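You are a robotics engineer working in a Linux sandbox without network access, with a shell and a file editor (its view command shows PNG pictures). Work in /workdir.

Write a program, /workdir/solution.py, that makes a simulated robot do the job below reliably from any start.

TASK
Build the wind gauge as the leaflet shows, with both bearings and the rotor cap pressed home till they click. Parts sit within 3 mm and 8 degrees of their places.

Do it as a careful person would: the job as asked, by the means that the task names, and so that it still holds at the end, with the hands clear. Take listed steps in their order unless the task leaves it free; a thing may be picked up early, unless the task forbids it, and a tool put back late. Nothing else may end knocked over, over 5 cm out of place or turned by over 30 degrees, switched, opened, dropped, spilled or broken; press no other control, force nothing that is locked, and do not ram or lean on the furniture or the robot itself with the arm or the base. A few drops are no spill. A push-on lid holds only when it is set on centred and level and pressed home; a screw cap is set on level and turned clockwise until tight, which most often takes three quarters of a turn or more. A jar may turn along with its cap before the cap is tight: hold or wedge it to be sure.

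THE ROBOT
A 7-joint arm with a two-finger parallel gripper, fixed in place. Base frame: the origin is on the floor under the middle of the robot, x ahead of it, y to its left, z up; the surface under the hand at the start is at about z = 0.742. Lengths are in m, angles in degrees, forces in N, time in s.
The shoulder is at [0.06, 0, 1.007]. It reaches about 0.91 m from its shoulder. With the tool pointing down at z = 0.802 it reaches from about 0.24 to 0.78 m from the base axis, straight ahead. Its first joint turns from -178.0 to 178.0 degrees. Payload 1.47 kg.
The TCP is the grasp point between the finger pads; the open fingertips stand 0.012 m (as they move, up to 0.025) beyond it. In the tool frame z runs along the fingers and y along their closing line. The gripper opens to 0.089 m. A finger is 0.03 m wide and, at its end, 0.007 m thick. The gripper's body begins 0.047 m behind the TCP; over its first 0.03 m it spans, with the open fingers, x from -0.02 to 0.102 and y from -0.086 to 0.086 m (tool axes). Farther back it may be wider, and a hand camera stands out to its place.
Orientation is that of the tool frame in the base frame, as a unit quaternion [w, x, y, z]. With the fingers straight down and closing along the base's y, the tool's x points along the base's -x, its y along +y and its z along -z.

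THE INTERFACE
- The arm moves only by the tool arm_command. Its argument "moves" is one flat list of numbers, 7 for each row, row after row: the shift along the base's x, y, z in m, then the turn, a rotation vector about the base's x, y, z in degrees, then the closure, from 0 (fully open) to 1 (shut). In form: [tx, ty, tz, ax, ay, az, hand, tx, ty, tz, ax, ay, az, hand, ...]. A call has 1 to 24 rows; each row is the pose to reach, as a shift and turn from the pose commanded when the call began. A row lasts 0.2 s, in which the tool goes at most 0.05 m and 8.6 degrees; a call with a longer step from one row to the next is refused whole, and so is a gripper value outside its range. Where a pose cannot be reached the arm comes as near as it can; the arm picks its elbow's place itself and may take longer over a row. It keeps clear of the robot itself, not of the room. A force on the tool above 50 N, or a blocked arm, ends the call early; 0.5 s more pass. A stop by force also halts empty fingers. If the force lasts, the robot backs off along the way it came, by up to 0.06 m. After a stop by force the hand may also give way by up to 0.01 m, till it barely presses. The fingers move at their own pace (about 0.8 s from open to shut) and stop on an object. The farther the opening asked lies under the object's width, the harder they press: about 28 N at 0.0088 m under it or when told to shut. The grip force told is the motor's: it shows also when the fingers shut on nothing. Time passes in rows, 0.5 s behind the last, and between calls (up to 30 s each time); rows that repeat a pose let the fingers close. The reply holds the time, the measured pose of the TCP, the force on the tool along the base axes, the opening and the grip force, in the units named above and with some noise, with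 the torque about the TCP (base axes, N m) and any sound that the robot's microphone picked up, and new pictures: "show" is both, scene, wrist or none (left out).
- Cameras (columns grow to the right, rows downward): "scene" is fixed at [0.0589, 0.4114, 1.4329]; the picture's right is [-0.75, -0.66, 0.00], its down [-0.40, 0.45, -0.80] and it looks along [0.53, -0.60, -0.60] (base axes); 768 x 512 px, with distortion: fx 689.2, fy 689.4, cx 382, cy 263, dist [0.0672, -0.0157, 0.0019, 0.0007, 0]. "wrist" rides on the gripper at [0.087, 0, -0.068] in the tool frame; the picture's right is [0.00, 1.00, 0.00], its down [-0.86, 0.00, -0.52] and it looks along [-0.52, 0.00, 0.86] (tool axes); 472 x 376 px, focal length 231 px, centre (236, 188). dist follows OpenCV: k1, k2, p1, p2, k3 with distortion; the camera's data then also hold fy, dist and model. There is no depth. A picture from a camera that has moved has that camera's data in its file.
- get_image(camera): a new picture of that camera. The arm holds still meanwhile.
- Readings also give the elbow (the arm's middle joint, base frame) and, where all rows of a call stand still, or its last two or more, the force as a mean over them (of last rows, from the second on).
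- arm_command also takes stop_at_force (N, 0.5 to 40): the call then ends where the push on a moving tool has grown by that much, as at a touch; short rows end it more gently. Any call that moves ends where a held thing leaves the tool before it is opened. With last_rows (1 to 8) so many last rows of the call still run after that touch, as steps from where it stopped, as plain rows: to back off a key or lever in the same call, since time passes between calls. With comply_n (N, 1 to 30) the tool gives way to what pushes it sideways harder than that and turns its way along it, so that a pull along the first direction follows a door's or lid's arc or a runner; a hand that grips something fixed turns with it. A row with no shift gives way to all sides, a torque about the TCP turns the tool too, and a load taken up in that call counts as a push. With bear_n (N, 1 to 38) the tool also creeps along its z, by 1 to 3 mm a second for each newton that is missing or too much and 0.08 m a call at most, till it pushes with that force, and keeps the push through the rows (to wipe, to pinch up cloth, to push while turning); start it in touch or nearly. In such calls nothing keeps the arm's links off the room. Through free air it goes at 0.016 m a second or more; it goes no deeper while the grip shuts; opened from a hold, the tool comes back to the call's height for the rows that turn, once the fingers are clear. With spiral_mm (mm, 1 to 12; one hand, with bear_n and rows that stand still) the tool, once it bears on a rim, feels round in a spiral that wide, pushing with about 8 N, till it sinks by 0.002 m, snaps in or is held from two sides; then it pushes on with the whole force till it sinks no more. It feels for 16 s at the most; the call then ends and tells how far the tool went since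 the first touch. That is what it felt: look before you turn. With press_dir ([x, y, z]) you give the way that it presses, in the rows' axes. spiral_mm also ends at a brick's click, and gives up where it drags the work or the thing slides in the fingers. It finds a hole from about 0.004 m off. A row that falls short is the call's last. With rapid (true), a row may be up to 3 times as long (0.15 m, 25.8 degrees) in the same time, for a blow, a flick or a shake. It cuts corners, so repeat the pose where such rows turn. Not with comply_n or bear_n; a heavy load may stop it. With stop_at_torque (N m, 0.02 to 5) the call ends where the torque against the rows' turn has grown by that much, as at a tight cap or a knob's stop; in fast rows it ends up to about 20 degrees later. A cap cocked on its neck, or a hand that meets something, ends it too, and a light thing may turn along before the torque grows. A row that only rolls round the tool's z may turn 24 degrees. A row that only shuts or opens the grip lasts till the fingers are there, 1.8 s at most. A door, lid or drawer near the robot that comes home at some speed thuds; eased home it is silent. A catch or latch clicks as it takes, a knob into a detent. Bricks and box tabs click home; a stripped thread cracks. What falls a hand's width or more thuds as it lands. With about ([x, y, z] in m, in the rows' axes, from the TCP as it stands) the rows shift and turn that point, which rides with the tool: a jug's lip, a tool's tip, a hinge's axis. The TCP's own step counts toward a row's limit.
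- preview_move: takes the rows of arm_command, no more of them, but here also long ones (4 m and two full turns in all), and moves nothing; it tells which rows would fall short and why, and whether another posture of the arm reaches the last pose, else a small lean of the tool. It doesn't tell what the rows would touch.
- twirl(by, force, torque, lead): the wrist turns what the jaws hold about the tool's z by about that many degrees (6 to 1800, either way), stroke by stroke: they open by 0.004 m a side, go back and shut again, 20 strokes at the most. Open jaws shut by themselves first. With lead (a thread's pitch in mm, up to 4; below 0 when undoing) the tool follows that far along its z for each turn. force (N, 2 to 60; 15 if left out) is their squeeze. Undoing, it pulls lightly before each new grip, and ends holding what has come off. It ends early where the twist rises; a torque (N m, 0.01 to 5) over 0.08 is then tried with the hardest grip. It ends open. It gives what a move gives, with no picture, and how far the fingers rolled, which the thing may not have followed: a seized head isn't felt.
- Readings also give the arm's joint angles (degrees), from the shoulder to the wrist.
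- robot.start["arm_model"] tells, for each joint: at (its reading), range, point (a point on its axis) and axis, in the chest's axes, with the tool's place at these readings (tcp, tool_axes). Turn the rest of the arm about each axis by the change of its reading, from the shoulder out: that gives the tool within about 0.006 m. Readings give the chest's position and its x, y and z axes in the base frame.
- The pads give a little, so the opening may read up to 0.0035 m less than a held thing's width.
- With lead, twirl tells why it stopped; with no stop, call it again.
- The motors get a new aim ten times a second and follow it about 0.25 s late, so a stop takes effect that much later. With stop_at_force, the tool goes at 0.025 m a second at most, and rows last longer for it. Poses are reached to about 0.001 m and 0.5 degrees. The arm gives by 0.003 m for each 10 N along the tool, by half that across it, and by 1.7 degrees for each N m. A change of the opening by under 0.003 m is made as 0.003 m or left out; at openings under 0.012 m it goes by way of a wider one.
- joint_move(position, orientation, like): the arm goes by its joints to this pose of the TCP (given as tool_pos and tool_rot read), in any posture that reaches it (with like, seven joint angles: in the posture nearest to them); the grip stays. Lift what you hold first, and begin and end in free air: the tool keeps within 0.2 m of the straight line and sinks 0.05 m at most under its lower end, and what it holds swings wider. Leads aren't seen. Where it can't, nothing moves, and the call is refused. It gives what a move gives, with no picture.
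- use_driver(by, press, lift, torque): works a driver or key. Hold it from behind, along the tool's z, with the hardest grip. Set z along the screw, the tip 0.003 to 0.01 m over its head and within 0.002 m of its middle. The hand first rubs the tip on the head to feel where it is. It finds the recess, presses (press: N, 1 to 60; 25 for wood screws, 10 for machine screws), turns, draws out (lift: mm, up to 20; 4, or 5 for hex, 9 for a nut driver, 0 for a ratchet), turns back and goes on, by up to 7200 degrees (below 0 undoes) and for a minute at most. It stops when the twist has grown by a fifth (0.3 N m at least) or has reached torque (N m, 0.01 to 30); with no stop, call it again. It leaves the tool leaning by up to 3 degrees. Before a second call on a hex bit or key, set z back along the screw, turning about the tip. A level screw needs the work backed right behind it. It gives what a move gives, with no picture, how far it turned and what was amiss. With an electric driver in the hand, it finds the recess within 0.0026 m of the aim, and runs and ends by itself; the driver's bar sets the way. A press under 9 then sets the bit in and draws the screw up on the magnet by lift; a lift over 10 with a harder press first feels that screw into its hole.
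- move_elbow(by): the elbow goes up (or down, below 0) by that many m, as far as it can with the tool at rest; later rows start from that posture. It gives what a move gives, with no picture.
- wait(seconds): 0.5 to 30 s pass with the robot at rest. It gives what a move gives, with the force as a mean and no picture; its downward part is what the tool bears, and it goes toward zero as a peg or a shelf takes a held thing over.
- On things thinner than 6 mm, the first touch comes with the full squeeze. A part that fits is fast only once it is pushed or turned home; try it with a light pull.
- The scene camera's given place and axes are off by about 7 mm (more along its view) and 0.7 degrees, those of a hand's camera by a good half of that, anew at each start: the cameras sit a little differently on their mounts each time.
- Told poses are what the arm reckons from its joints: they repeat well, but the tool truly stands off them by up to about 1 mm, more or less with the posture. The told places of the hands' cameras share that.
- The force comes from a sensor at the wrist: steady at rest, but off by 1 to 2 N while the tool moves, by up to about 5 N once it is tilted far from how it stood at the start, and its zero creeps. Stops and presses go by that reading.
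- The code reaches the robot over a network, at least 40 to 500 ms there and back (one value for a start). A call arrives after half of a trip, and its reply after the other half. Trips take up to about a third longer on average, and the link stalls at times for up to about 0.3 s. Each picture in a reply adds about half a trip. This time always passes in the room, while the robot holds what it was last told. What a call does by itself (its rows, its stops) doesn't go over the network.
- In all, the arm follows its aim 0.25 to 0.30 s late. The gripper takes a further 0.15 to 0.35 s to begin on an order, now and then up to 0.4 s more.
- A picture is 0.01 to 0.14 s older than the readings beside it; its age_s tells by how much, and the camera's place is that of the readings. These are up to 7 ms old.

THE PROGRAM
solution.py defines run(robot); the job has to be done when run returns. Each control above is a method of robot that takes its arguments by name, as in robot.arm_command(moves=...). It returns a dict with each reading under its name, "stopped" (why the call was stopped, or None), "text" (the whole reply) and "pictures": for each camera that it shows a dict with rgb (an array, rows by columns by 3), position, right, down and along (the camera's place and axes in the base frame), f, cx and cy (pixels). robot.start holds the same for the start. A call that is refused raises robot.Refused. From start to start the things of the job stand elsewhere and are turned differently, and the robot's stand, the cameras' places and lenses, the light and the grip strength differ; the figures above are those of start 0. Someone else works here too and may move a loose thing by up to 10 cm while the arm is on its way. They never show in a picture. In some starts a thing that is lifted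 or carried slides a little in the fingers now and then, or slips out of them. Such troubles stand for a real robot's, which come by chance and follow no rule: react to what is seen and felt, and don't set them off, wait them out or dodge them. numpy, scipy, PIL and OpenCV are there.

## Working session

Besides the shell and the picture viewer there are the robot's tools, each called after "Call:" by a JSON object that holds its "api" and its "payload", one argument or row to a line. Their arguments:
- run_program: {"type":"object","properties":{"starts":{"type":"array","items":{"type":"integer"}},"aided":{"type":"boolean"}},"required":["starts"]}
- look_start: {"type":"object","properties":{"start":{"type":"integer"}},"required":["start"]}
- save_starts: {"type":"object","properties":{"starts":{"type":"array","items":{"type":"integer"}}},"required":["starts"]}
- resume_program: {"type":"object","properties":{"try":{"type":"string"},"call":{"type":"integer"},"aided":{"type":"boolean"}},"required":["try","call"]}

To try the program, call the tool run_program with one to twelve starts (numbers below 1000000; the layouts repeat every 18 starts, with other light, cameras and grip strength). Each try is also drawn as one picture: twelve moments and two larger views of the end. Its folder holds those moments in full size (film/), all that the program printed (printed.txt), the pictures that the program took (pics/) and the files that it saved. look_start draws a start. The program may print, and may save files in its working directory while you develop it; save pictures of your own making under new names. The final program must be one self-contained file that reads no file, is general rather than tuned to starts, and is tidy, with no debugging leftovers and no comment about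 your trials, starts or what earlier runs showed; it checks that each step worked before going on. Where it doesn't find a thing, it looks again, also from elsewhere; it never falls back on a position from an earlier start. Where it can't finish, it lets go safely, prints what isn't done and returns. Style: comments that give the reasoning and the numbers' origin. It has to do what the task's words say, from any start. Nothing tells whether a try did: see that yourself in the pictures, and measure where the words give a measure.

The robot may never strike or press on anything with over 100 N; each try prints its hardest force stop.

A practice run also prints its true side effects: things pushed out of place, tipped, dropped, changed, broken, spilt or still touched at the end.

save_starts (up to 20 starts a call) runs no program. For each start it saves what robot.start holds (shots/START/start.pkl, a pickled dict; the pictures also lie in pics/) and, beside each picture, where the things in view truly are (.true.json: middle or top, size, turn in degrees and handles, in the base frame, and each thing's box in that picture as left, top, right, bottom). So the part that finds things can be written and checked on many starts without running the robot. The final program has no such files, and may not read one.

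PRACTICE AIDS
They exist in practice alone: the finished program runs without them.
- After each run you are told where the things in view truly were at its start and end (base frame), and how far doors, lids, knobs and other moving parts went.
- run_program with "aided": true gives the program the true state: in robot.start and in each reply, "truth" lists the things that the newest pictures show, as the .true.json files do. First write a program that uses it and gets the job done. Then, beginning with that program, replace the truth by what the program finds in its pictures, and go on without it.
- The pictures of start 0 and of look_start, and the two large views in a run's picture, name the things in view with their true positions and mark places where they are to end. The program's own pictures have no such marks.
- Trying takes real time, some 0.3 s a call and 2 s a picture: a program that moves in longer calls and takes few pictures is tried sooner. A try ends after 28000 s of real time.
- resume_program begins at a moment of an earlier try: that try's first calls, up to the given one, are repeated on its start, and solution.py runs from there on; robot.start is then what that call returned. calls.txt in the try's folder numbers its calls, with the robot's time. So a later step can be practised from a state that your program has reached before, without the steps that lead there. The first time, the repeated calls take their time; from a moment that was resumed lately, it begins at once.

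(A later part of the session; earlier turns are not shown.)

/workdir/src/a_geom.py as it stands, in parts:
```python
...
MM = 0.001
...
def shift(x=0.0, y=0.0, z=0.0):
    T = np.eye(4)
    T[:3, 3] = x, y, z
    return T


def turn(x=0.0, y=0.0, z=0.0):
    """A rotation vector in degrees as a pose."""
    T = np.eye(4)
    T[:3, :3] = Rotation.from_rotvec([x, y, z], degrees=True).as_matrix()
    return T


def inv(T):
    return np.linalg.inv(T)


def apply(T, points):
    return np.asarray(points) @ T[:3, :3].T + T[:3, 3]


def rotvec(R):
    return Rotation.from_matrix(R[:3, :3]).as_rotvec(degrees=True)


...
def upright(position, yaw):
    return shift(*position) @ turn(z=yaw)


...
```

View /workdir/v/a.png

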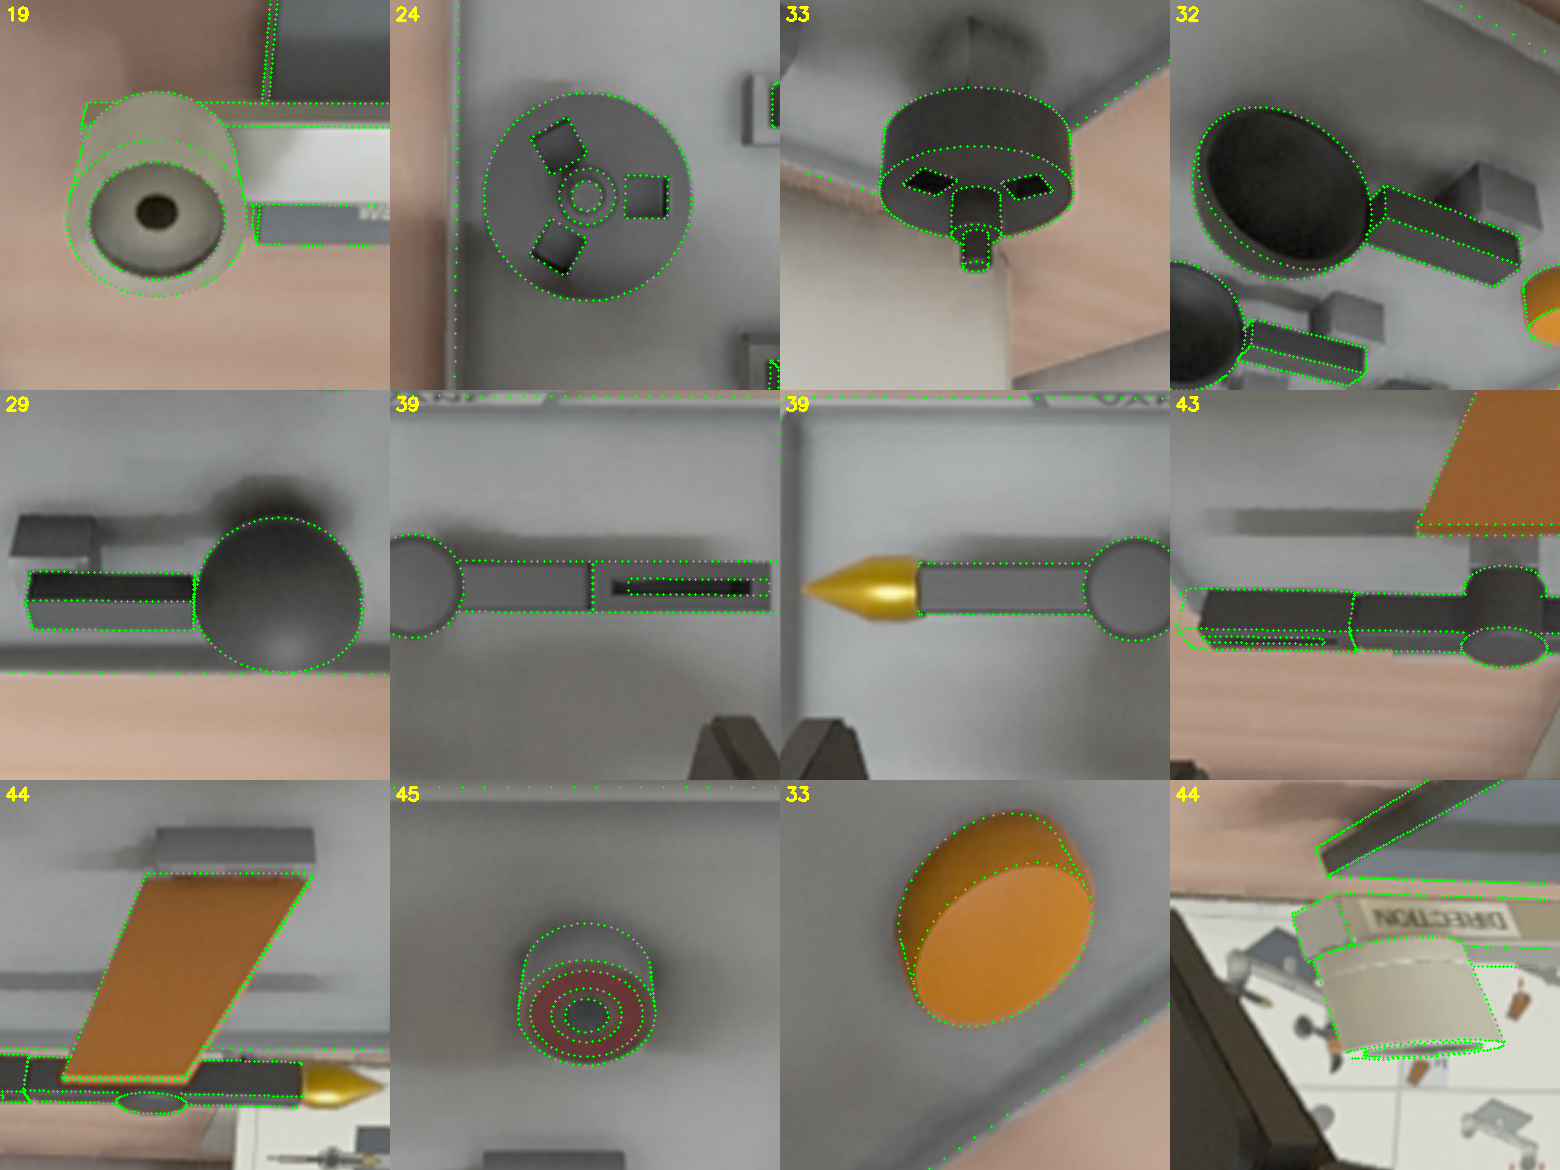

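```bash
cd /workdir && cat > lib1.py <<'EOF'
def tool_at(p,az,tilt=0):
    return shift(*p)@turn(z=az)@turn(y=-tilt)@turn(x=180)
def tip(w): return np.sqrt(0.055**2-(w/2-0.009)**2)-0.030
def show(T): return f'{np.round(T[:3,3]*1000,2)} {np.round(rotvec(T),2)}'
class Arm:
    def __init__(s,robot):
        s.r=robot; s.take(robot.start); s.h=0.0 if robot.start['width']>0.08 else (1.0 if robot.start['grip_force']>5 else 1-robot.start['width']/0.0888)
    def take(s,r):
        s.last=r; w,x,y,z=r['tool_rot']; s.T=shift(*r['tool_pos']); s.T[:3,:3]=Rotation.from_quat([x,y,z,w]).as_matrix(); return r
    def say(s,tag):
        r=s.last
        print(tag,'|',' | '.join(l for l in r['text'].split('\n') if not l.startswith(('chest','elbow','joint','tool_rot'))),[k for k in r if k not in ('stopped','text','clock','tool_pos','tool_rot','ft_force','wrist_torque','width','grip_force','joint angles','elbow',"joints allow a turn about the tool's z of",'chest position','chest axes','truth','pictures')])
    def rows(s,rows,**kw): return s.take(s.r.arm_command(moves=[float(x) for r in rows for x in r],**kw))
    def go(s,T,step=0.04,astep=8,hold=0,**kw):
        rv=rotvec(T@inv(s.T)); d=T[:3,3]-s.T[:3,3]
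        n=int(max(1,np.ceil(np.linalg.norm(d)/step),np.ceil(np.linalg.norm(rv)/astep))); done=0
        while done<n:
            m=min(n-done,24-hold); rows=[[*(d*k/n),*(rv*k/n),s.h] for k in range(1,m+1)]; done+=m
            if done==n: rows+=[rows[-1]]*hold
            s.rows(rows,**(kw if done==n else {}))
            if s.last['stopped']: break
        return s.last
    def fine(s,T,n=2,v=False):
        s.go(T,hold=1)
        for i in range(n):
            if v: print('  err',np.round((s.T[:3,3]-T[:3,3])*1000,1),np.round(rotvec(s.T@inv(T)),2))
            s.go(T,hold=1)
        if v: print('  err',np.round((s.T[:3,3]-T[:3,3])*1000,1),np.round(rotvec(s.T@inv(T)),2))
    def grip(s,w,**kw):
        s.h=1-w/0.0888; return s.rows([[0]*6+[s.h]]*3,**kw)
    def down(s,d,step=0.002,**kw):
        n=int(np.ceil(abs(d)/step)); return s.rows([[0,0,-d*k/n,0,0,0,s.h] for k in range(1,n+1)],**kw)
    def look(s,name=None,show='wrist'):
        r=s.rows([[0]*6+[s.h]],show=show)
        for t in r.get('truth',[]):
            if name and any(n in t['name'] for n in name.split()): print('   T',t['name'],t['centre'],t['yaw'],t['tilt'],t['foot_top_z'])
EOF
cat src/a_geom.py lib1.py > solution.py; cat >> solution.py <<'EOF'
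def run(robot):
    a=Arm(robot)
    stand=upright([.64233,-.18666,.742],-95.21)
    a.go(tool_at([.4,-.43,.95],90)); a.go(tool_at([.48,-.45,.9],0))
    for b,x,mode in (([.4843,-.4489,.760],-.11,0),([.4833,-.5241,.760],.11,1)):
        a.grip(0.05); a.say('open')
        g=tool_at(np.array(b)+[0,0,tip(.03)-.007],0)
        a.fine(shift(z=.03)@g,4,True); a.fine(g,3,True)
        a.grip(0); a.say('grip'); a.look('bearing')
        a.go(shift(z=.13)@g); a.look('bearing')
        p=tool_at(apply(stand,[x,0,.092])+[0,0,tip(.03)+.007],0)
        a.go(shift(z=.04)@p); a.fine(shift(z=.004)@p,3,True); a.look('bearing')
        a.down(0.012,step=0.001,stop_at_force=4); a.say('down'); a.look('bearing')
        if mode:
            a.rows([[0]*6+[1]]*10,bear_n=10,spiral_mm=3); a.say('spiral'); a.look('bearing')
        a.grip(0.045); a.look('bearing'); a.go(shift(z=.03)@p); a.look('bearing')
        a.grip(0.013); a.say('narrow'); a.fine(shift(z=.012)@p,1)
        a.down(0.024,stop_at_force=4); a.say('touch')
        for f in (15,25,37):
            a.rows([[0]*6+[a.h]]*8,bear_n=f); a.say('press')
        a.go(shift(z=.05)@p); a.grip(.0888); a.look('bearing')
        a.go(tool_at([.48,-.5,.9],0))
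EOF
```

```text
(no output)
```

Call:
{"api": "run_program", "payload": {
  "starts": [0],
  "aided": true
}}

```text
start 0: the program ran to its end; ended at 115 s after 78 calls; force stops 0; side effects: wg tray b is still touched; picture: runs/004_start0/film.png
truly, at the start (base frame, m): wind gauge arm middle [0.643, -0.187, 0.788], turned -95.0 degrees; rotor hub middle [0.701, 0.179, 0.781], turned -95.0 degrees; wind scoop middle [0.726, 0.086, 0.767], turned -95.0 degrees; wind scoop middle [0.651, 0.093, 0.767], turned -95.0 degrees; wind scoop middle [0.576, 0.099, 0.767], turned -95.0 degrees; wind vane middle [0.629, -0.489, 0.774], turned -91.0 degrees; tail fin middle [0.554, -0.471, 0.781], turned -91.0 degrees; sealed bearing middle [0.485, -0.449, 0.753], turned -91.0 degrees; sealed bearing middle [0.484, -0.524, 0.753], turned -91.0 degrees; rotor cap middle [0.602, 0.188, 0.754], turned -95.0 degrees; vane parts tray middle [0.559, -0.491, 0.759], turned -91.0 degrees
truly, at the end (base frame, m): wind gauge arm middle [0.643, -0.187, 0.788], turned -95.0 degrees; rotor hub middle [0.701, 0.179, 0.781], turned -95.0 degrees; wind scoop middle [0.726, 0.086, 0.767], turned -95.0 degrees; wind scoop middle [0.651, 0.093, 0.767], turned -95.0 degrees; wind scoop middle [0.576, 0.099, 0.767], turned -95.0 degrees; sealed bearing middle [0.504, -0.45, 0.753], turned -93.0 degrees; sealed bearing middle [0.5, -0.525, 0.753], turned -93.0 degrees; rotor cap middle [0.602, 0.188, 0.754], turned -95.0 degrees; vane parts tray middle [0.577, -0.494, 0.759], turned -93.0 degrees
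 0.02] | width: 0.0 | grip_force: 20.7 | stopped in row 8: the force on the tool changed by as much as was asked; the commanded pose now lies on the row's line, as far along as the tool got ['stopped in row 8']
   T sealed bearing [0.5, -0.45, 0.753] -93.0 0 [0.746, 0.76]
   T sealed bearing [0.497, -0.525, 0.753] -93.0 0 [0.746, 0.76]
spiral | clock: 91.9 | tool_pos: [0.3991, -0.4309, 0.7661] | ft_force: [3.6, 0.0, 7.0] | mean force: [-1.8, 1.02, 8.77] | wrist_torque: [0.06, -0.13, -0.04] | width: 0.0 | grip_force: 21.3 | out of reach, approached as far as the arm can: row 10 (row 10: joint 7 at its end (1 is at the shoulder); short by 0.0 m and 0.0 degrees) | the tool went since the first touch: [-0.0016, -0.0025, 0.0] ['mean force', 'out of reach, approached as far as the arm can', 'the tool went since the first touch']
   T sealed bearing [0.5, -0.45, 0.753] -93.0 0 [0.746, 0.76]
   T sealed bearing [0.497, -0.525, 0.753] -93.0 0 [0.746, 0.76]
   T sealed bearing [0.5, -0.45, 0.753] -93.0 0 [0.746, 0.76]
   T sealed bearing [0.497, -0.525, 0.753] -93.0 0 [0.746, 0.76]
   T sealed bearing [0.5, -0.45, 0.753] -93.0 0 [0.746, 0.76]
   T sealed bearing [0.497, -0.525, 0.753] -93.0 0 [0.746, 0.76]
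narrow | clock: 99.6 | tool_pos: [0.4023, -0.4287, 0.7673] | ft_force: [-0.1, -0.2, 0.3] | mean force: [-0.04, -0.31, 0.24] | wrist_torque: [0.03, -0.02, 0.01] | width: 0.0124 | grip_force: 0.1 ['mean force']
touch | clock: 102.5 | tool_pos: [0.4024, -0.4286, 0.7672] | ft_force: [0.2, -0.1, 0.9] | wrist_torque: [0.05, 0.05, 0.01] | width: 0.0124 | grip_force: 0.0 | stopped in row 3: the force on the tool changed by as much as was asked; the commanded pose now lies on the row's line, as far along as the tool got ['stopped in row 3']
press | clock: 104.8 | tool_pos: [0.4027, -0.4288, 0.7671] | ft_force: [-2.5, 5.7, 14.1] | mean force: [-2.22, 5.51, 13.63] | wrist_torque: [0.2, 0.12, 0.01] | width: 0.0124 | grip_force: 0.1 ['mean force']
press | clock: 107.0 | tool_pos: [0.4027, -0.4288, 0.7671] | ft_force: [-2.9, 8.1, 24.9] | mean force: [-3.09, 8.43, 23.87] | wrist_torque: [0.4, 0.21, 0.0] | width: 0.0128 | grip_force: 0.5 ['mean force']
press | clock: 109.2 | tool_pos: [0.403, -0.4288, 0.767] | ft_force: [-4.7, 13.2, 36.6] | mean force: [-4.66, 13.1, 35.61] | wrist_torque: [0.56, 0.36, 0.0] | width: 0.0132 | grip_force: 1.5 ['mean force']
   T sealed bearing [0.504, -0.45, 0.753] -93.0 0 [0.746, 0.76]
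   T sealed bearing [0.5, -0.525, 0.753] -93.0 0 [0.746, 0.76]
```

```bash
cd /workdir && grep -v "0.484, -0.524, 0.753" $(ls -d runs/* | tail -1)/printed.txt | cut -c1-420 | head -52
```

```text
open | clock: 8.2 | tool_pos: [0.3998, -0.4297, 0.9496] | ft_force: [0.5, -0.2, 0.1] | mean force: [0.48, -0.25, 0.14] | wrist_torque: [0.03, 0.08, 0.0] | width: 0.05 | grip_force: 0.1 ['mean force']
  err [-84.5  19.1 142. ] [ 0.13  0.   90.08]
  err [-84.5  19.2 141.9] [ 0.13  0.   90.08]
  err [-84.5  19.2 142. ] [ 0.13  0.   90.08]
  err [-84.5  19.1 142. ] [ 0.13  0.   90.08]
  err [-84.5  19.2 141.9] [ 0.13  0.   90.08]
  err [-84.5  19.2 172. ] [ 0.13  0.   90.08]
  err [-84.5  19.1 172. ] [ 0.13  0.   90.08]
  err [-84.5  19.2 172. ] [ 0.13  0.   90.08]
  err [-84.5  19.2 172. ] [ 0.13  0.   90.08]
grip | clock: 17.9 | tool_pos: [0.3998, -0.4298, 0.9496] | ft_force: [0.5, -0.3, 0.1] | mean force: [0.51, -0.25, 0.18] | wrist_torque: [0.04, 0.08, 0.0] | width: 0.0 | grip_force: 23.4 ['mean force']
   T sealed bearing [0.485, -0.449, 0.753] -91.0 0 [0.746, 0.76]
   T sealed bearing [0.485, -0.449, 0.753] -91.0 0 [0.746, 0.76]
  err [-252.5 -352.6   79.9] [ 0.13  0.   90.08]
  err [-252.5 -352.6   79.9] [ 0.13  0.   90.08]
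  err [-252.5 -352.7   79.9] [ 0.13  0.   90.08]
  err [-252.5 -352.6   79.9] [ 0.13  0.   90.08]
   T sealed bearing [0.485, -0.449, 0.753] -91.0 0 [0.746, 0.76]
down | clock: 28.6 | tool_pos: [0.3999, -0.4302, 0.9379] | ft_force: [0.1, -0.2, 0.4] | wrist_torque: [0.03, 0.02, 0.01] | width: 0.0 | grip_force: 22.9 []
   T sealed bearing [0.485, -0.449, 0.753] -91.0 0 [0.746, 0.76]
   T sealed bearing [0.485, -0.449, 0.753] -91.0 0 [0.746, 0.76]
   T sealed bearing [0.485, -0.449, 0.753] -91.0 0 [0.746, 0.76]
narrow | clock: 35.9 | tool_pos: [0.3999, -0.4302, 0.9382] | ft_force: [0.2, 0.0, 0.2] | mean force: [0.12, -0.14, 0.12] | wrist_torque: [0.01, 0.03, 0.01] | width: 0.0124 | grip_force: 0.0 ['mean force']
touch | clock: 40.6 | tool_pos: [0.3996, -0.4298, 0.9137] | ft_force: [-0.2, 0.1, 0.0] | wrist_torque: [-0.02, -0.01, 0.01] | width: 0.0124 | grip_force: 0.0 []
press | clock: 42.8 | tool_pos: [0.3999, -0.4295, 0.8655] | ft_force: [-0.1, -0.1, -0.3] | mean force: [0.14, -0.58, -0.22] | wrist_torque: [0.01, -0.01, 0.01] | width: 0.0124 | grip_force: 0.0 ['mean force']
press | clock: 45.1 | tool_pos: [0.3996, -0.43, 0.8173] | ft_force: [0.0, 0.1, -0.3] | mean force: [0.31, -0.28, -0.36] | wrist_torque: [-0.01, 0.0, 0.0] | width: 0.0124 | grip_force: 0.0 ['mean force']
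press | clock: 47.3 | tool_pos: [0.3997, -0.4292, 0.7698] | ft_force: [-0.1, 0.0, 0.2] | mean force: [0.06, -0.33, -0.26] | wrist_torque: [0.0, -0.01, 0.01] | width: 0.0124 | grip_force: 0.1 ['mean force']
   T sealed bearing [0.5, -0.45, 0.753] -93.0 0 [0.746, 0.76]
   T sealed bearing [0.497, -0.525, 0.753] -93.0 0 [0.746, 0.76]
open | clock: 54.2 | tool_pos: [0.4005, -0.4285, 0.77] | ft_force: [-0.2, -0.2, 0.0] | mean force: [-0.2, -0.22, 0.05] | wrist_torque: [0.02, -0.02, 0.01] | width: 0.0504 | grip_force: 0.0 ['mean force']
  err [-82.8  95.6 -37.7] [ 0.25  0.13 90.08]
  err [-82.8  95.6 -37.7] [ 0.25  0.13 90.08]
  err [-82.8  95.6 -37.7] [ 0.25  0.13 90.08]
  err [-82.8  95.6 -37.7] [ 0.25  0.13 90.08]
  err [-82.8  95.6 -37.7] [ 0.25  0.13 90.08]
  err [-82.8  95.6  -7.7] [ 0.25  0.13 90.08]
  err [-82.8  95.6  -7.7] [ 0.25  0.13 90.08]
  err [-82.8  95.6  -7.7] [ 0.25  0.13 90.08]
  err [-82.8  95.6  -7.7] [ 0.25  0.13 90.08]
grip | clock: 63.9 | tool_pos: [0.4005, -0.4285, 0.77] | ft_force: [-0.2, -0.2, 0.0] | mean force: [-0.21, -0.14, 0.05] | wrist_torque: [0.03, -0.03, 0.01] | width: 0.0 | grip_force: 20.5 ['mean force']
   T sealed bearing [0.5, -0.45, 0.753] -93.0 0 [0.746, 0.76]
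   T sealed bearing [0.497, -0.525, 0.753] -93.0 0 [0.746, 0.76]
   T sealed bearing [0.5, -0.45, 0.753] -93.0 0 [0.746, 0.76]
   T sealed bearing [0.497, -0.525, 0.753] -93.0 0 [0.746, 0.76]
  err [-231.8 -132.3  -99.7] [ 0.25  0.13 90.08]
  err [-231.8 -132.3  -99.7] [ 0.25  0.13 90.08]
  err [-231.8 -132.3  -99.7] [ 0.25  0.13 90.08]
  err [-231.8 -132.3  -99.7] [ 0.25  0.13 90.08]
   T sealed bearing [0.5, -0.45, 0.753] -93.0 0 [0.746, 0.76]
   T sealed bearing [0.497, -0.525, 0.753] -93.0 0 [0.746, 0.76]
down | clock: 73.8 | tool_pos: [0.4006, -0.4282, 0.7663] | ft_force: [0.0, 0.1, 0.8] | wrist_torque: [0.02, 0.02, 0.02] | width: 0.0 | grip_force: 20.7 | stopped in row 8: the force on the tool changed by as much as was asked; the commanded pose now lies on the row's line, as far along as the tool got ['stopped in row 8']
   T sealed bearing [0.5, -0.45, 0.753] -93.0 0 [0.746, 0.76]
```

```bash
cd /workdir && python3 - <<'EOF'
s=open('lib1.py').read()
s=s.replace("        s.last=r; w,x","        assert not any('out of reach' in k for k in r), r['text']\n        s.last=r; w,x")
i=s.index("        print(tag"); j=s.index("    def rows")
s=s[:i]+"""        print(tag,r['tool_pos'],'F',r.get('mean force',r['ft_force']),r['wrist_torque'],r['width'],r['grip_force'],r['stopped'],{k:str(r[k])[:110 if 'stopped in' not in k else 20] for k in r if k not in ('stopped','text','clock','tool_pos','tool_rot','ft_force','wrist_torque','width','grip_force','joint angles','elbow',"joints allow a turn about the tool's z of",'chest position','chest axes','truth','pictures','mean force')})\n"""+s[j:]
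open('lib1.py','w').write(s)
t=open('solution.py').read(); t=t[t.index('def run('):]
t=t.replace("a.go(tool_at([.4,-.43,.95],90)); a.go(tool_at([.48,-.45,.9],0))","a.take(robot.joint_move(position=[.4,-.3,1.05],orientation=[0,1,0,0],like=[-40,0,0,100,0,80,-40])); a.say('jm'); print(a.last['joint angles'],a.last['clock']); a.go(tool_at([.48,-.45,.9],0))")
open('solution.py','w').write(open('src/a_geom.py').read()+s+t+"    print(' '*1500)\n")
EOF
```

```text
(no output)
```

Call:
{"api": "run_program", "payload": {
  "starts": [0],
  "aided": true
}}

```text
start 0: the program ran to its end; ended at 126 s after 78 calls; force stops 0; side effects: none; picture: runs/005_start0/film.png
truly, at the start (base frame, m): wind gauge arm middle [0.643, -0.187, 0.788], turned -95.0 degrees; rotor hub middle [0.701, 0.179, 0.781], turned -95.0 degrees; wind scoop middle [0.726, 0.086, 0.767], turned -95.0 degrees; wind scoop middle [0.651, 0.093, 0.767], turned -95.0 degrees; wind scoop middle [0.576, 0.099, 0.767], turned -95.0 degrees; wind vane middle [0.629, -0.489, 0.774], turned -91.0 degrees; tail fin middle [0.554, -0.471, 0.781], turned -91.0 degrees; sealed bearing middle [0.485, -0.449, 0.753], turned -91.0 degrees; sealed bearing middle [0.484, -0.524, 0.753], turned -91.0 degrees; rotor cap middle [0.602, 0.188, 0.754], turned -95.0 degrees; vane parts tray middle [0.559, -0.491, 0.759], turned -91.0 degrees
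truly, at the end (base frame, m): wind gauge arm middle [0.64, -0.188, 0.788], turned -96.0 degrees; rotor hub middle [0.701, 0.179, 0.781], turned -95.0 degrees; wind scoop middle [0.726, 0.086, 0.767], turned -95.0 degrees; wind scoop middle [0.651, 0.093, 0.767], turned -95.0 degrees; wind scoop middle [0.576, 0.099, 0.767], turned -95.0 degrees; wind vane middle [0.629, -0.489, 0.774], turned -91.0 degrees; tail fin middle [0.554, -0.471, 0.781], turned -91.0 degrees; sealed bearing middle [0.651, -0.078, 0.836], turned -91.0 degrees; sealed bearing middle [0.629, -0.297, 0.836], turned -91.0 degrees; rotor cap middle [0.602, 0.188, 0.754], turned -95.0 degrees; vane parts tray middle [0.559, -0.491, 0.759], turned -91.0 degrees; wind gauge leaflet middle [0.848, -0.257, 0.874], turned -98.0 degrees
0.843]
   T sealed bearing [0.628, -0.297, 0.837] -92.0 0 [0.83, 0.844]
   T sealed bearing [0.655, -0.078, 0.836] -92.0 0 [0.829, 0.843]
   T sealed bearing [0.628, -0.297, 0.837] -92.0 0 [0.83, 0.844]
narrow [0.6324, -0.2957, 0.8958] F [-0.15, 0.16, -0.31] [-0.03, -0.03, 0.01] 0.0128 0.1 None {}
touch [0.6317, -0.2966, 0.8683] F [0.1, 0.1, 0.0] [-0.02, 0.01, 0.01] 0.0128 0.1 stopped in row 7: the force on the tool changed by as much as was asked; the commanded pose now lies on the row's line, as far along as the tool got {'stopped in row 7': 'the force on the too'}
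press [0.6325, -0.2969, 0.8683] F [-6.18, 3.45, 13.24] [0.12, 0.29, 0.0] 0.0132 1.0 None {}
press [0.632, -0.2972, 0.867] F [-10.2, 4.78, 23.28] [0.33, 0.48, 0.03] 0.0137 1.8 None {'heard': 'snap'}
press [0.6316, -0.3107, 0.857] F [-12.76, -2.22, 30.47] [-0.39, 0.41, 0.08] 0.0105 3.2 None {}
   T sealed bearing [0.651, -0.078, 0.836] -91.0 0 [0.829, 0.843]
   T sealed bearing [0.629, -0.297, 0.836] -91.0 0 [0.829, 0.843]
```

```bash
cd /workdir && grep -v "0.484, -0.524, 0.753" $(ls -d runs/* | tail -1)/printed.txt | cut -c1-350 | head -80
```

```text
jm [0.4002, -0.2999, 1.0499] F [0.1, 0.1, 0.0] [-0.01, 0.02, 0.0] 0.0888 0.1 None {}
[-46.3, -5.1, 4.8, 108.9, 0.2, 76.2, -41.7] 3.8
open [0.4803, -0.4499, 0.8995] F [0.16, -0.25, -0.16] [0.06, 0.04, 0.0] 0.05 0.0 None {}
  err [-0.7  0.3  0.6] [ 0.34 -0.   -0.11]
  err [ 0.1 -0.7 -0.3] [ 0.    0.46 -0.11]
  err [-0.1 -0.1  0.5] [ 0.   -0.46 -0.11]
  err [-0.1 -0.1 -0.5] [-0.34 -0.   -0.11]
  err [0.8 0.3 0.5] [0.   0.46 0.46]
  err [-0.4  0.4 -1.1] [ 0.34 -0.34 -0.23]
  err [-0.2 -0.6  0.7] [ 0.   -0.   -0.34]
  err [ 0.  -0.2  0.4] [ 0.   -0.11  0.23]
  err [ 0.  -0.3  0.3] [0.   0.   0.23]
grip [0.4843, -0.4487, 0.7783] F [0.1, -0.37, 1.46] [0.06, 0.03, 0.0] 0.03 27.2 None {}
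   T sealed bearing [0.485, -0.449, 0.753] -91.0 0 [0.746, 0.76]
   T sealed bearing [0.485, -0.449, 0.882] -91.0 1 [0.874, 0.889]
  err [-0.2  1.   0.1] [ 0.    0.11 -0.11]
  err [ 0.6  0.  -0.6] [ 0.    0.11 -0.23]
  err [0.6 0.2 0.6] [ 0.    0.11 -0.23]
  err [-1.2  0.1 -0.6] [-0.11 -0.57  0.34]
   T sealed bearing [0.652, -0.077, 0.844] -91.0 1 [0.837, 0.851]
down [0.6517, -0.0773, 0.8625] F [0.1, -0.2, 0.1] [0.03, 0.02, 0.0] 0.03 27.9 stopped in row 9: the force on the tool changed by as much as was asked; the commanded pose now lies on the row's line, as far along as the tool got {'stopped in row 9': 'the force on the too'}
   T sealed bearing [0.653, -0.077, 0.837] -91.0 0 [0.83, 0.844]
   T sealed bearing [0.653, -0.077, 0.837] -91.0 0 [0.83, 0.844]
   T sealed bearing [0.653, -0.077, 0.837] -91.0 0 [0.83, 0.844]
narrow [0.6522, -0.0768, 0.8955] F [0.21, -0.12, -0.15] [0.02, 0.05, 0.01] 0.0128 0.1 None {}
touch [0.6531, -0.0769, 0.8684] F [-0.1, 0.1, 0.8] [0.0, 0.01, 0.01] 0.0128 0.0 stopped in row 7: the force on the tool changed by as much as was asked; the commanded pose now lies on the row's line, as far along as the tool got {'stopped in row 7': 'the force on the too'}
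press [0.6538, -0.0769, 0.8681] F [-6.16, 1.25, 13.33] [0.04, 0.24, -0.02] 0.0128 0.6 None {}
press [0.6539, -0.0769, 0.8679] F [-11.96, 1.91, 23.89] [0.07, 0.44, -0.04] 0.0132 1.1 None {}
press [0.6557, -0.0742, 0.8602] F [-13.93, 3.22, 32.05] [0.01, 0.62, -0.14] 0.0221 4.7 None {'heard': 'snap'}
   T sealed bearing [0.653, -0.077, 0.836] -91.0 0 [0.829, 0.843]
open [0.4794, -0.5001, 0.8987] F [-0.3, -0.15, 0.12] [-0.02, 0.02, 0.01] 0.0504 0.1 None {}
  err [-0.3 -0.2  0.7] [-0.11  0.    0.23]
  err [ 0.3  0.6 -0.7] [-0.11 -0.   -0.34]
  err [-0.4 -0.3  0.6] [0.   0.   0.23]
  err [ 1.3 -0.1  0.5] [0.   0.   0.34]
  err [-0.2 -0.2 -0.4] [-0.11 -0.   -0.34]
  err [-0.8  0.2 -0.6] [ 0.   -0.   -0.23]
  err [0.8 0.1 0.1] [0.34 0.34 0.34]
  err [-0.4 -0.2  0.4] [-0.11 -0.   -0.23]
  err [0.4 0.4 0.2] [ 0.11 -0.23  0.11]
grip [0.4832, -0.524, 0.7779] F [-0.23, 0.02, 0.21] [0.0, 0.0, 0.01] 0.03 27.3 None {}
   T sealed bearing [0.653, -0.077, 0.836] -91.0 0 [0.829, 0.843]
   T sealed bearing [0.653, -0.077, 0.836] -91.0 0 [0.829, 0.843]
   T sealed bearing [0.484, -0.524, 0.882] -91.0 0 [0.875, 0.889]
  err [-0.6 -0.5 -0.6] [-0.11  0.23 -0.23]
  err [0.1 0.3 0.2] [ 0.34 -0.23  0.34]
  err [ 0.2 -0.7 -0.1] [-0.46 -0.11 -0.23]
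  err [-0.3  0.1 -0.5] [-0.11  0.23 -0.23]
   T sealed bearing [0.653, -0.077, 0.836] -91.0 0 [0.829, 0.843]
   T sealed bearing [0.632, -0.296, 0.844] -91.0 0 [0.837, 0.851]
down [0.6319, -0.2961, 0.8647] F [-0.4, 0.4, -0.2] [-0.02, 0.04, 0.01] 0.03 27.9 stopped in row 8: the force on the tool changed by as much as was asked; the commanded pose now lies on the row's line, as far along as the tool got {'stopped in row 8': 'the force on the too'}
   T sealed bearing [0.653, -0.077, 0.836] -91.0 0 [0.829, 0.843]
   T sealed bearing [0.632, -0.296, 0.84] -91.0 0 [0.833, 0.847]
spiral [0.6269, -0.2965, 0.8618] F [-1.32, -0.3, 6.99] [0.0, 0.03, 0.01] 0.03 27.9 stopped in row 10: it sank and bears again, or is held from two sides; the commanded pose is now the measured one {'the tool went since the first touch': '[-0.0049, -0.0002, -0.0028]', 'stopped in row 10': 'it sank and bears ag'}
   T sealed bearing [0.655, -0.078, 0.836] -92.0 0 [0.829, 0.843]
   T sealed bearing [0.628, -0.297, 0.837] -92.0 1 [0.83, 0.845]
   T sealed bearing [0.655, -0.078, 0.836] -92.0 0 [0.829, 0.843]
   T sealed bearing [0.628, -0.297, 0.837] -92.0 0 [0.83, 0.844]
   T sealed bearing [0.655, -0.078, 0.836] -92.0 0 [0.829, 0.843]
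   T sealed bearing [0.628, -0.297, 0.837] -92.0 0 [0.83, 0.844]
narrow [0.6324, -0.2957, 0.8958] F [-0.15, 0.16, -0.31] [-0.03, -0.03, 0.01] 0.0128 0.1 None {}
touch [0.6317, -0.2966, 0.8683] F [0.1, 0.1, 0.0] [-0.02, 0.01, 0.01] 0.0128 0.1 stopped in row 7: the force on the tool changed by as much as was asked; the commanded pose now lies on the row's line, as far along as the tool got {'stopped in row 7': 'the force on the too'}
press [0.6325, -0.2969, 0.8683] F [-6.18, 3.45, 13.24] [0.12, 0.29, 0.0] 0.0132 1.0 None {}
press [0.632, -0.2972, 0.867] F [-10.2, 4.78, 23.28] [0.33, 0.48, 0.03] 0.0137 1.8 None {'heard': 'snap'}
press [0.6316, -0.3107, 0.857] F [-12.76, -2.22, 30.47] [-0.39, 0.41, 0.08] 0.0105 3.2 None {}
   T sealed bearing [0.651, -0.078, 0.836] -91.0 0 [0.829, 0.843]
   T sealed bearing [0.629, -0.297, 0.836] -91.0 0 [0.829, 0.843]
                                                                                                                                                                                                                                                                                                                                                              
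```

```bash
cd /workdir && cat src/a_geom.py lib1.py > solution.py; cat >> solution.py <<'EOF'
def run(robot):
    a=Arm(robot)
    a.take(robot.joint_move(position=[.4,-.3,1.05],orientation=[0,1,0,0],like=[-40,0,0,100,0,80,-40]))
    T=tool_at([.65,-.08,.92],0); a.go(T)
    c=a.T[:3,3].copy()
    def t(tag,ds,rep=1,**kw):
        nonlocal c
        out=[]
        for d in ds:
            d=np.array(d)*MM; c=c+d
            a.rows([[*d,0,0,0,0]]*rep,**kw); out.append(np.r_[(a.T[:3,3]-c)/MM,rotvec(a.T@inv(T))])
        print(tag); 
        for r in np.array(out).T[[0,1,2,5]]: print('  ',' '.join(f'{x:5.1f}' for x in r))
    t('zero',[[0,0,0]]*8)
    t('x.05',[[.05,0,0]]*10)
    t('x.2',[[.2,0,0]]*6+[[-.2,0,0]]*6)
    t('y.5 hold',[[0,.5,0]]*5+[[0,-.5,0]]*5,4)
    t('z1',[[0,0,-1]]*6+[[0,0,1]]*6)
    t('z1 stop',[[0,0,-1]]*6+[[0,0,1]]*6,stop_at_force=4)
    t('z10',[[0,0,-10],[0,0,10]]*6)
    t('zero',[[0,0,0]]*4)
    for i in range(4):
        r=robot.wait(seconds=0.5); print(r['tool_pos'],r['mean force'],r['ft_force'])
    for i in range(2):
        r=robot.get_image(camera='wrist'); print(r.keys(),r['pictures']['wrist']['position'],r['text'])
    print(robot.preview_move(moves=[.3,0,0,0,0,0,0]))
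    print(' '*1500)
EOF
```

```text
(no output)
```

Call:
{"api": "run_program", "payload": {
  "starts": [0]
}}

```text
start 0: the program ran to its end; ended at 86 s after 89 calls; force stops 0; side effects: none; picture: runs/006_start0/film.png
truly, at the start (base frame, m): wind gauge arm middle [0.643, -0.187, 0.788], turned -95.0 degrees; rotor hub middle [0.701, 0.179, 0.781], turned -95.0 degrees; wind scoop middle [0.726, 0.086, 0.767], turned -95.0 degrees; wind scoop middle [0.651, 0.093, 0.767], turned -95.0 degrees; wind scoop middle [0.576, 0.099, 0.767], turned -95.0 degrees; wind vane middle [0.629, -0.489, 0.774], turned -91.0 degrees; tail fin middle [0.554, -0.471, 0.781], turned -91.0 degrees; sealed bearing middle [0.485, -0.449, 0.753], turned -91.0 degrees; sealed bearing middle [0.484, -0.524, 0.753], turned -91.0 degrees; rotor cap middle [0.602, 0.188, 0.754], turned -95.0 degrees; vane parts tray middle [0.559, -0.491, 0.759], turned -91.0 degrees
truly, at the end (base frame, m): wind gauge arm middle [0.643, -0.187, 0.788], turned -95.0 degrees; rotor hub middle [0.701, 0.179, 0.781], turned -95.0 degrees; wind scoop middle [0.726, 0.086, 0.767], turned -95.0 degrees; wind scoop middle [0.651, 0.093, 0.767], turned -95.0 degrees; wind scoop middle [0.576, 0.099, 0.767], turned -95.0 degrees; wind vane middle [0.629, -0.489, 0.774], turned -91.0 degrees; tail fin middle [0.554, -0.471, 0.781], turned -91.0 degrees; sealed bearing middle [0.485, -0.449, 0.753], turned -91.0 degrees; sealed bearing middle [0.484, -0.524, 0.753], turned -91.0 degrees; rotor cap middle [0.602, 0.188, 0.754], turned -95.0 degrees; rotor parts tray middle [0.645, 0.114, 0.759], turned -95.0 degrees; wind gauge leaflet middle [0.848, -0.257, 0.874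], turned -98.0 degrees; washing basket middle [0.918, 0.118, 0.787], turned -97.0 degrees; teal t-shirt middle [0.928, 0.126, 0.781], its own corners (two of the hem, then the upper outer ends) [[0.849, 0.142, 0.747], [0.926, 0.15, 0.747], [0.932, 0.027, 0.747], [0.877, 0.207, 0.749]], the middle of its top edge [1.012, 0.062, 0.747], 17% lying open
 -0.9  -1.0   0.1  -0.2  -1.1  -0.7  -0.9  -1.2  -0.7  -0.8
    -0.3  -0.3  -0.3  -0.3  -0.3  -0.3  -0.3  -0.3  -0.3  -0.3  -0.3  -0.3
zero
     0.5   0.5   0.5   0.5
     1.0   1.0   1.0   1.0
    -1.0  -0.9  -0.9  -0.9
    -0.3  -0.3  -0.3  -0.3
[0.6512, -0.0801, 0.9204] [-0.1, 0.11, -0.06] [-0.2, -0.1, -0.1]
[0.6512, -0.0801, 0.9204] [-0.13, 0.1, -0.01] [-0.3, 0.0, -0.1]
[0.6512, -0.0801, 0.9204] [-0.15, 0.09, 0.0] [-0.2, 0.1, -0.1]
[0.6512, -0.0801, 0.9204] [-0.15, 0.12, -0.02] [-0.1, 0.2, -0.2]
dict_keys(['stopped', 'text', 'taken', 'pictures']) [ 0.7373 -0.0787  0.9873] taken
dict_keys(['stopped', 'text', 'taken', 'pictures']) [ 0.7373 -0.0787  0.9873] taken
{'stopped': None, 'text': 'would fall short: row 1 (row 1: the arm is stretched; short by 0.189 m and 0.0 degrees; no clear posture reaches the last pose from here)', 'would fall short': 'row 1 (row 1: the arm is stretched; short by 0.189 m and 0.0 degrees; no clear posture reaches the last pose from here)', 'pictures': {}}
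```

```bash
cd /workdir && cat $(ls -d runs/* | tail -1)/printed.txt | cut -c1-650 | head -80
```

```text
zero
     1.0   0.9   0.9   0.9   0.9   0.9   0.9   0.9
     0.6   0.5   0.5   0.5   0.5   0.5   0.5   0.5
    -0.7  -0.7  -0.7  -0.7  -0.7  -0.7  -0.7  -0.7
    -0.3  -0.3  -0.3  -0.3  -0.3  -0.3  -0.3  -0.3
x.05
     0.9   0.8   0.8   0.7   0.7   0.6   0.6   0.5   1.2   1.0
     0.5   0.5   0.5   0.5   0.5   0.5   0.5   0.5   1.2   1.1
    -0.7  -0.7  -0.7  -0.7  -0.7  -0.7  -0.7  -0.7  -1.0  -1.1
    -0.3  -0.3  -0.3  -0.3  -0.3  -0.3  -0.3  -0.3  -0.3  -0.3
x.2
     0.8   0.6   0.4   0.7   0.5   0.3   0.5   0.7   0.9   1.1   0.9   1.2
     1.0   1.1   1.1   0.4   0.5   0.5   0.5   0.5   0.5   0.5   1.3   1.2
    -1.1  -1.1  -1.1  -0.9  -1.0  -0.9  -0.9  -0.9  -0.9  -0.9  -1.1  -1.0
    -0.3  -0.3  -0.3  -0.3  -0.3  -0.3  -0.3  -0.3  -0.3  -0.3  -0.3  -0.3
y.5 hold
     1.2   1.2   0.9   0.9   0.2   1.1   1.2   1.1   1.2   1.2
     0.7   0.2   1.0   0.5   0.7   0.5   1.0   1.5   0.9   1.4
    -1.0  -1.0  -0.9  -0.9  -1.1  -1.0  -1.0  -1.0  -1.1  -1.1
    -0.3  -0.3  -0.3  -0.3  -0.3  -0.3  -0.3  -0.3  -0.3  -0.3
z1
     1.0   1.0   0.9   1.0   1.0   0.8   1.0   0.9   0.9   0.9   1.0   1.0
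     1.2   1.2   1.3   1.4   1.2   1.3   1.4   1.2   1.2   0.9   1.4   1.4
    -1.1  -0.2  -0.3  -0.4  -0.5  -0.7  -0.2  -0.3  -1.3  -0.5  -0.4  -1.4
    -0.3  -0.3  -0.3  -0.3  -0.3  -0.3  -0.3  -0.3  -0.3  -0.3  -0.3  -0.3
z1 stop
     1.0   0.9   0.7   0.9   0.7   0.5   1.3   1.4   1.0   1.1   1.3   1.1
     1.4   1.3   1.4   1.4   1.3   1.2   0.7   0.5   0.8   0.8   0.8   0.6
    -0.4  -0.4  -0.5  -0.7  -0.9  -0.8  -0.8  -0.9  -0.5  -0.6  -0.5  -0.2
    -0.3  -0.3  -0.3  -0.3  -0.3  -0.3  -0.3  -0.3  -0.3  -0.3  -0.3  -0.3
z10
     0.9   1.4   0.6   0.5   1.1   0.9   1.0   1.1   1.4   0.8   1.1   0.6
     1.6   1.2   0.5   1.0   0.9   0.5   0.7   1.0   0.9   0.7   0.9   1.1
    -0.1  -1.0  -0.9  -1.0   0.1  -0.2  -1.1  -0.7  -0.9  -1.2  -0.7  -0.8
    -0.3  -0.3  -0.3  -0.3  -0.3  -0.3  -0.3  -0.3  -0.3  -0.3  -0.3  -0.3
zero
     0.5   0.5   0.5   0.5
     1.0   1.0   1.0   1.0
    -1.0  -0.9  -0.9  -0.9
    -0.3  -0.3  -0.3  -0.3
[0.6512, -0.0801, 0.9204] [-0.1, 0.11, -0.06] [-0.2, -0.1, -0.1]
[0.6512, -0.0801, 0.9204] [-0.13, 0.1, -0.01] [-0.3, 0.0, -0.1]
[0.6512, -0.0801, 0.9204] [-0.15, 0.09, 0.0] [-0.2, 0.1, -0.1]
[0.6512, -0.0801, 0.9204] [-0.15, 0.12, -0.02] [-0.1, 0.2, -0.2]
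dict_keys(['stopped', 'text', 'taken', 'pictures']) [ 0.7373 -0.0787  0.9873] taken
dict_keys(['stopped', 'text', 'taken', 'pictures']) [ 0.7373 -0.0787  0.9873] taken
{'stopped': None, 'text': 'would fall short: row 1 (row 1: the arm is stretched; short by 0.189 m and 0.0 degrees; no clear posture reaches the last pose from here)', 'would fall short': 'row 1 (row 1: the arm is stretched; short by 0.189 m and 0.0 degrees; no clear posture reaches the last pose from here)', 'pictures': {}}
                                                                                                                                                                                                                                                                                                                                                                                                                                                                                                                                                                                                                                                                          
```

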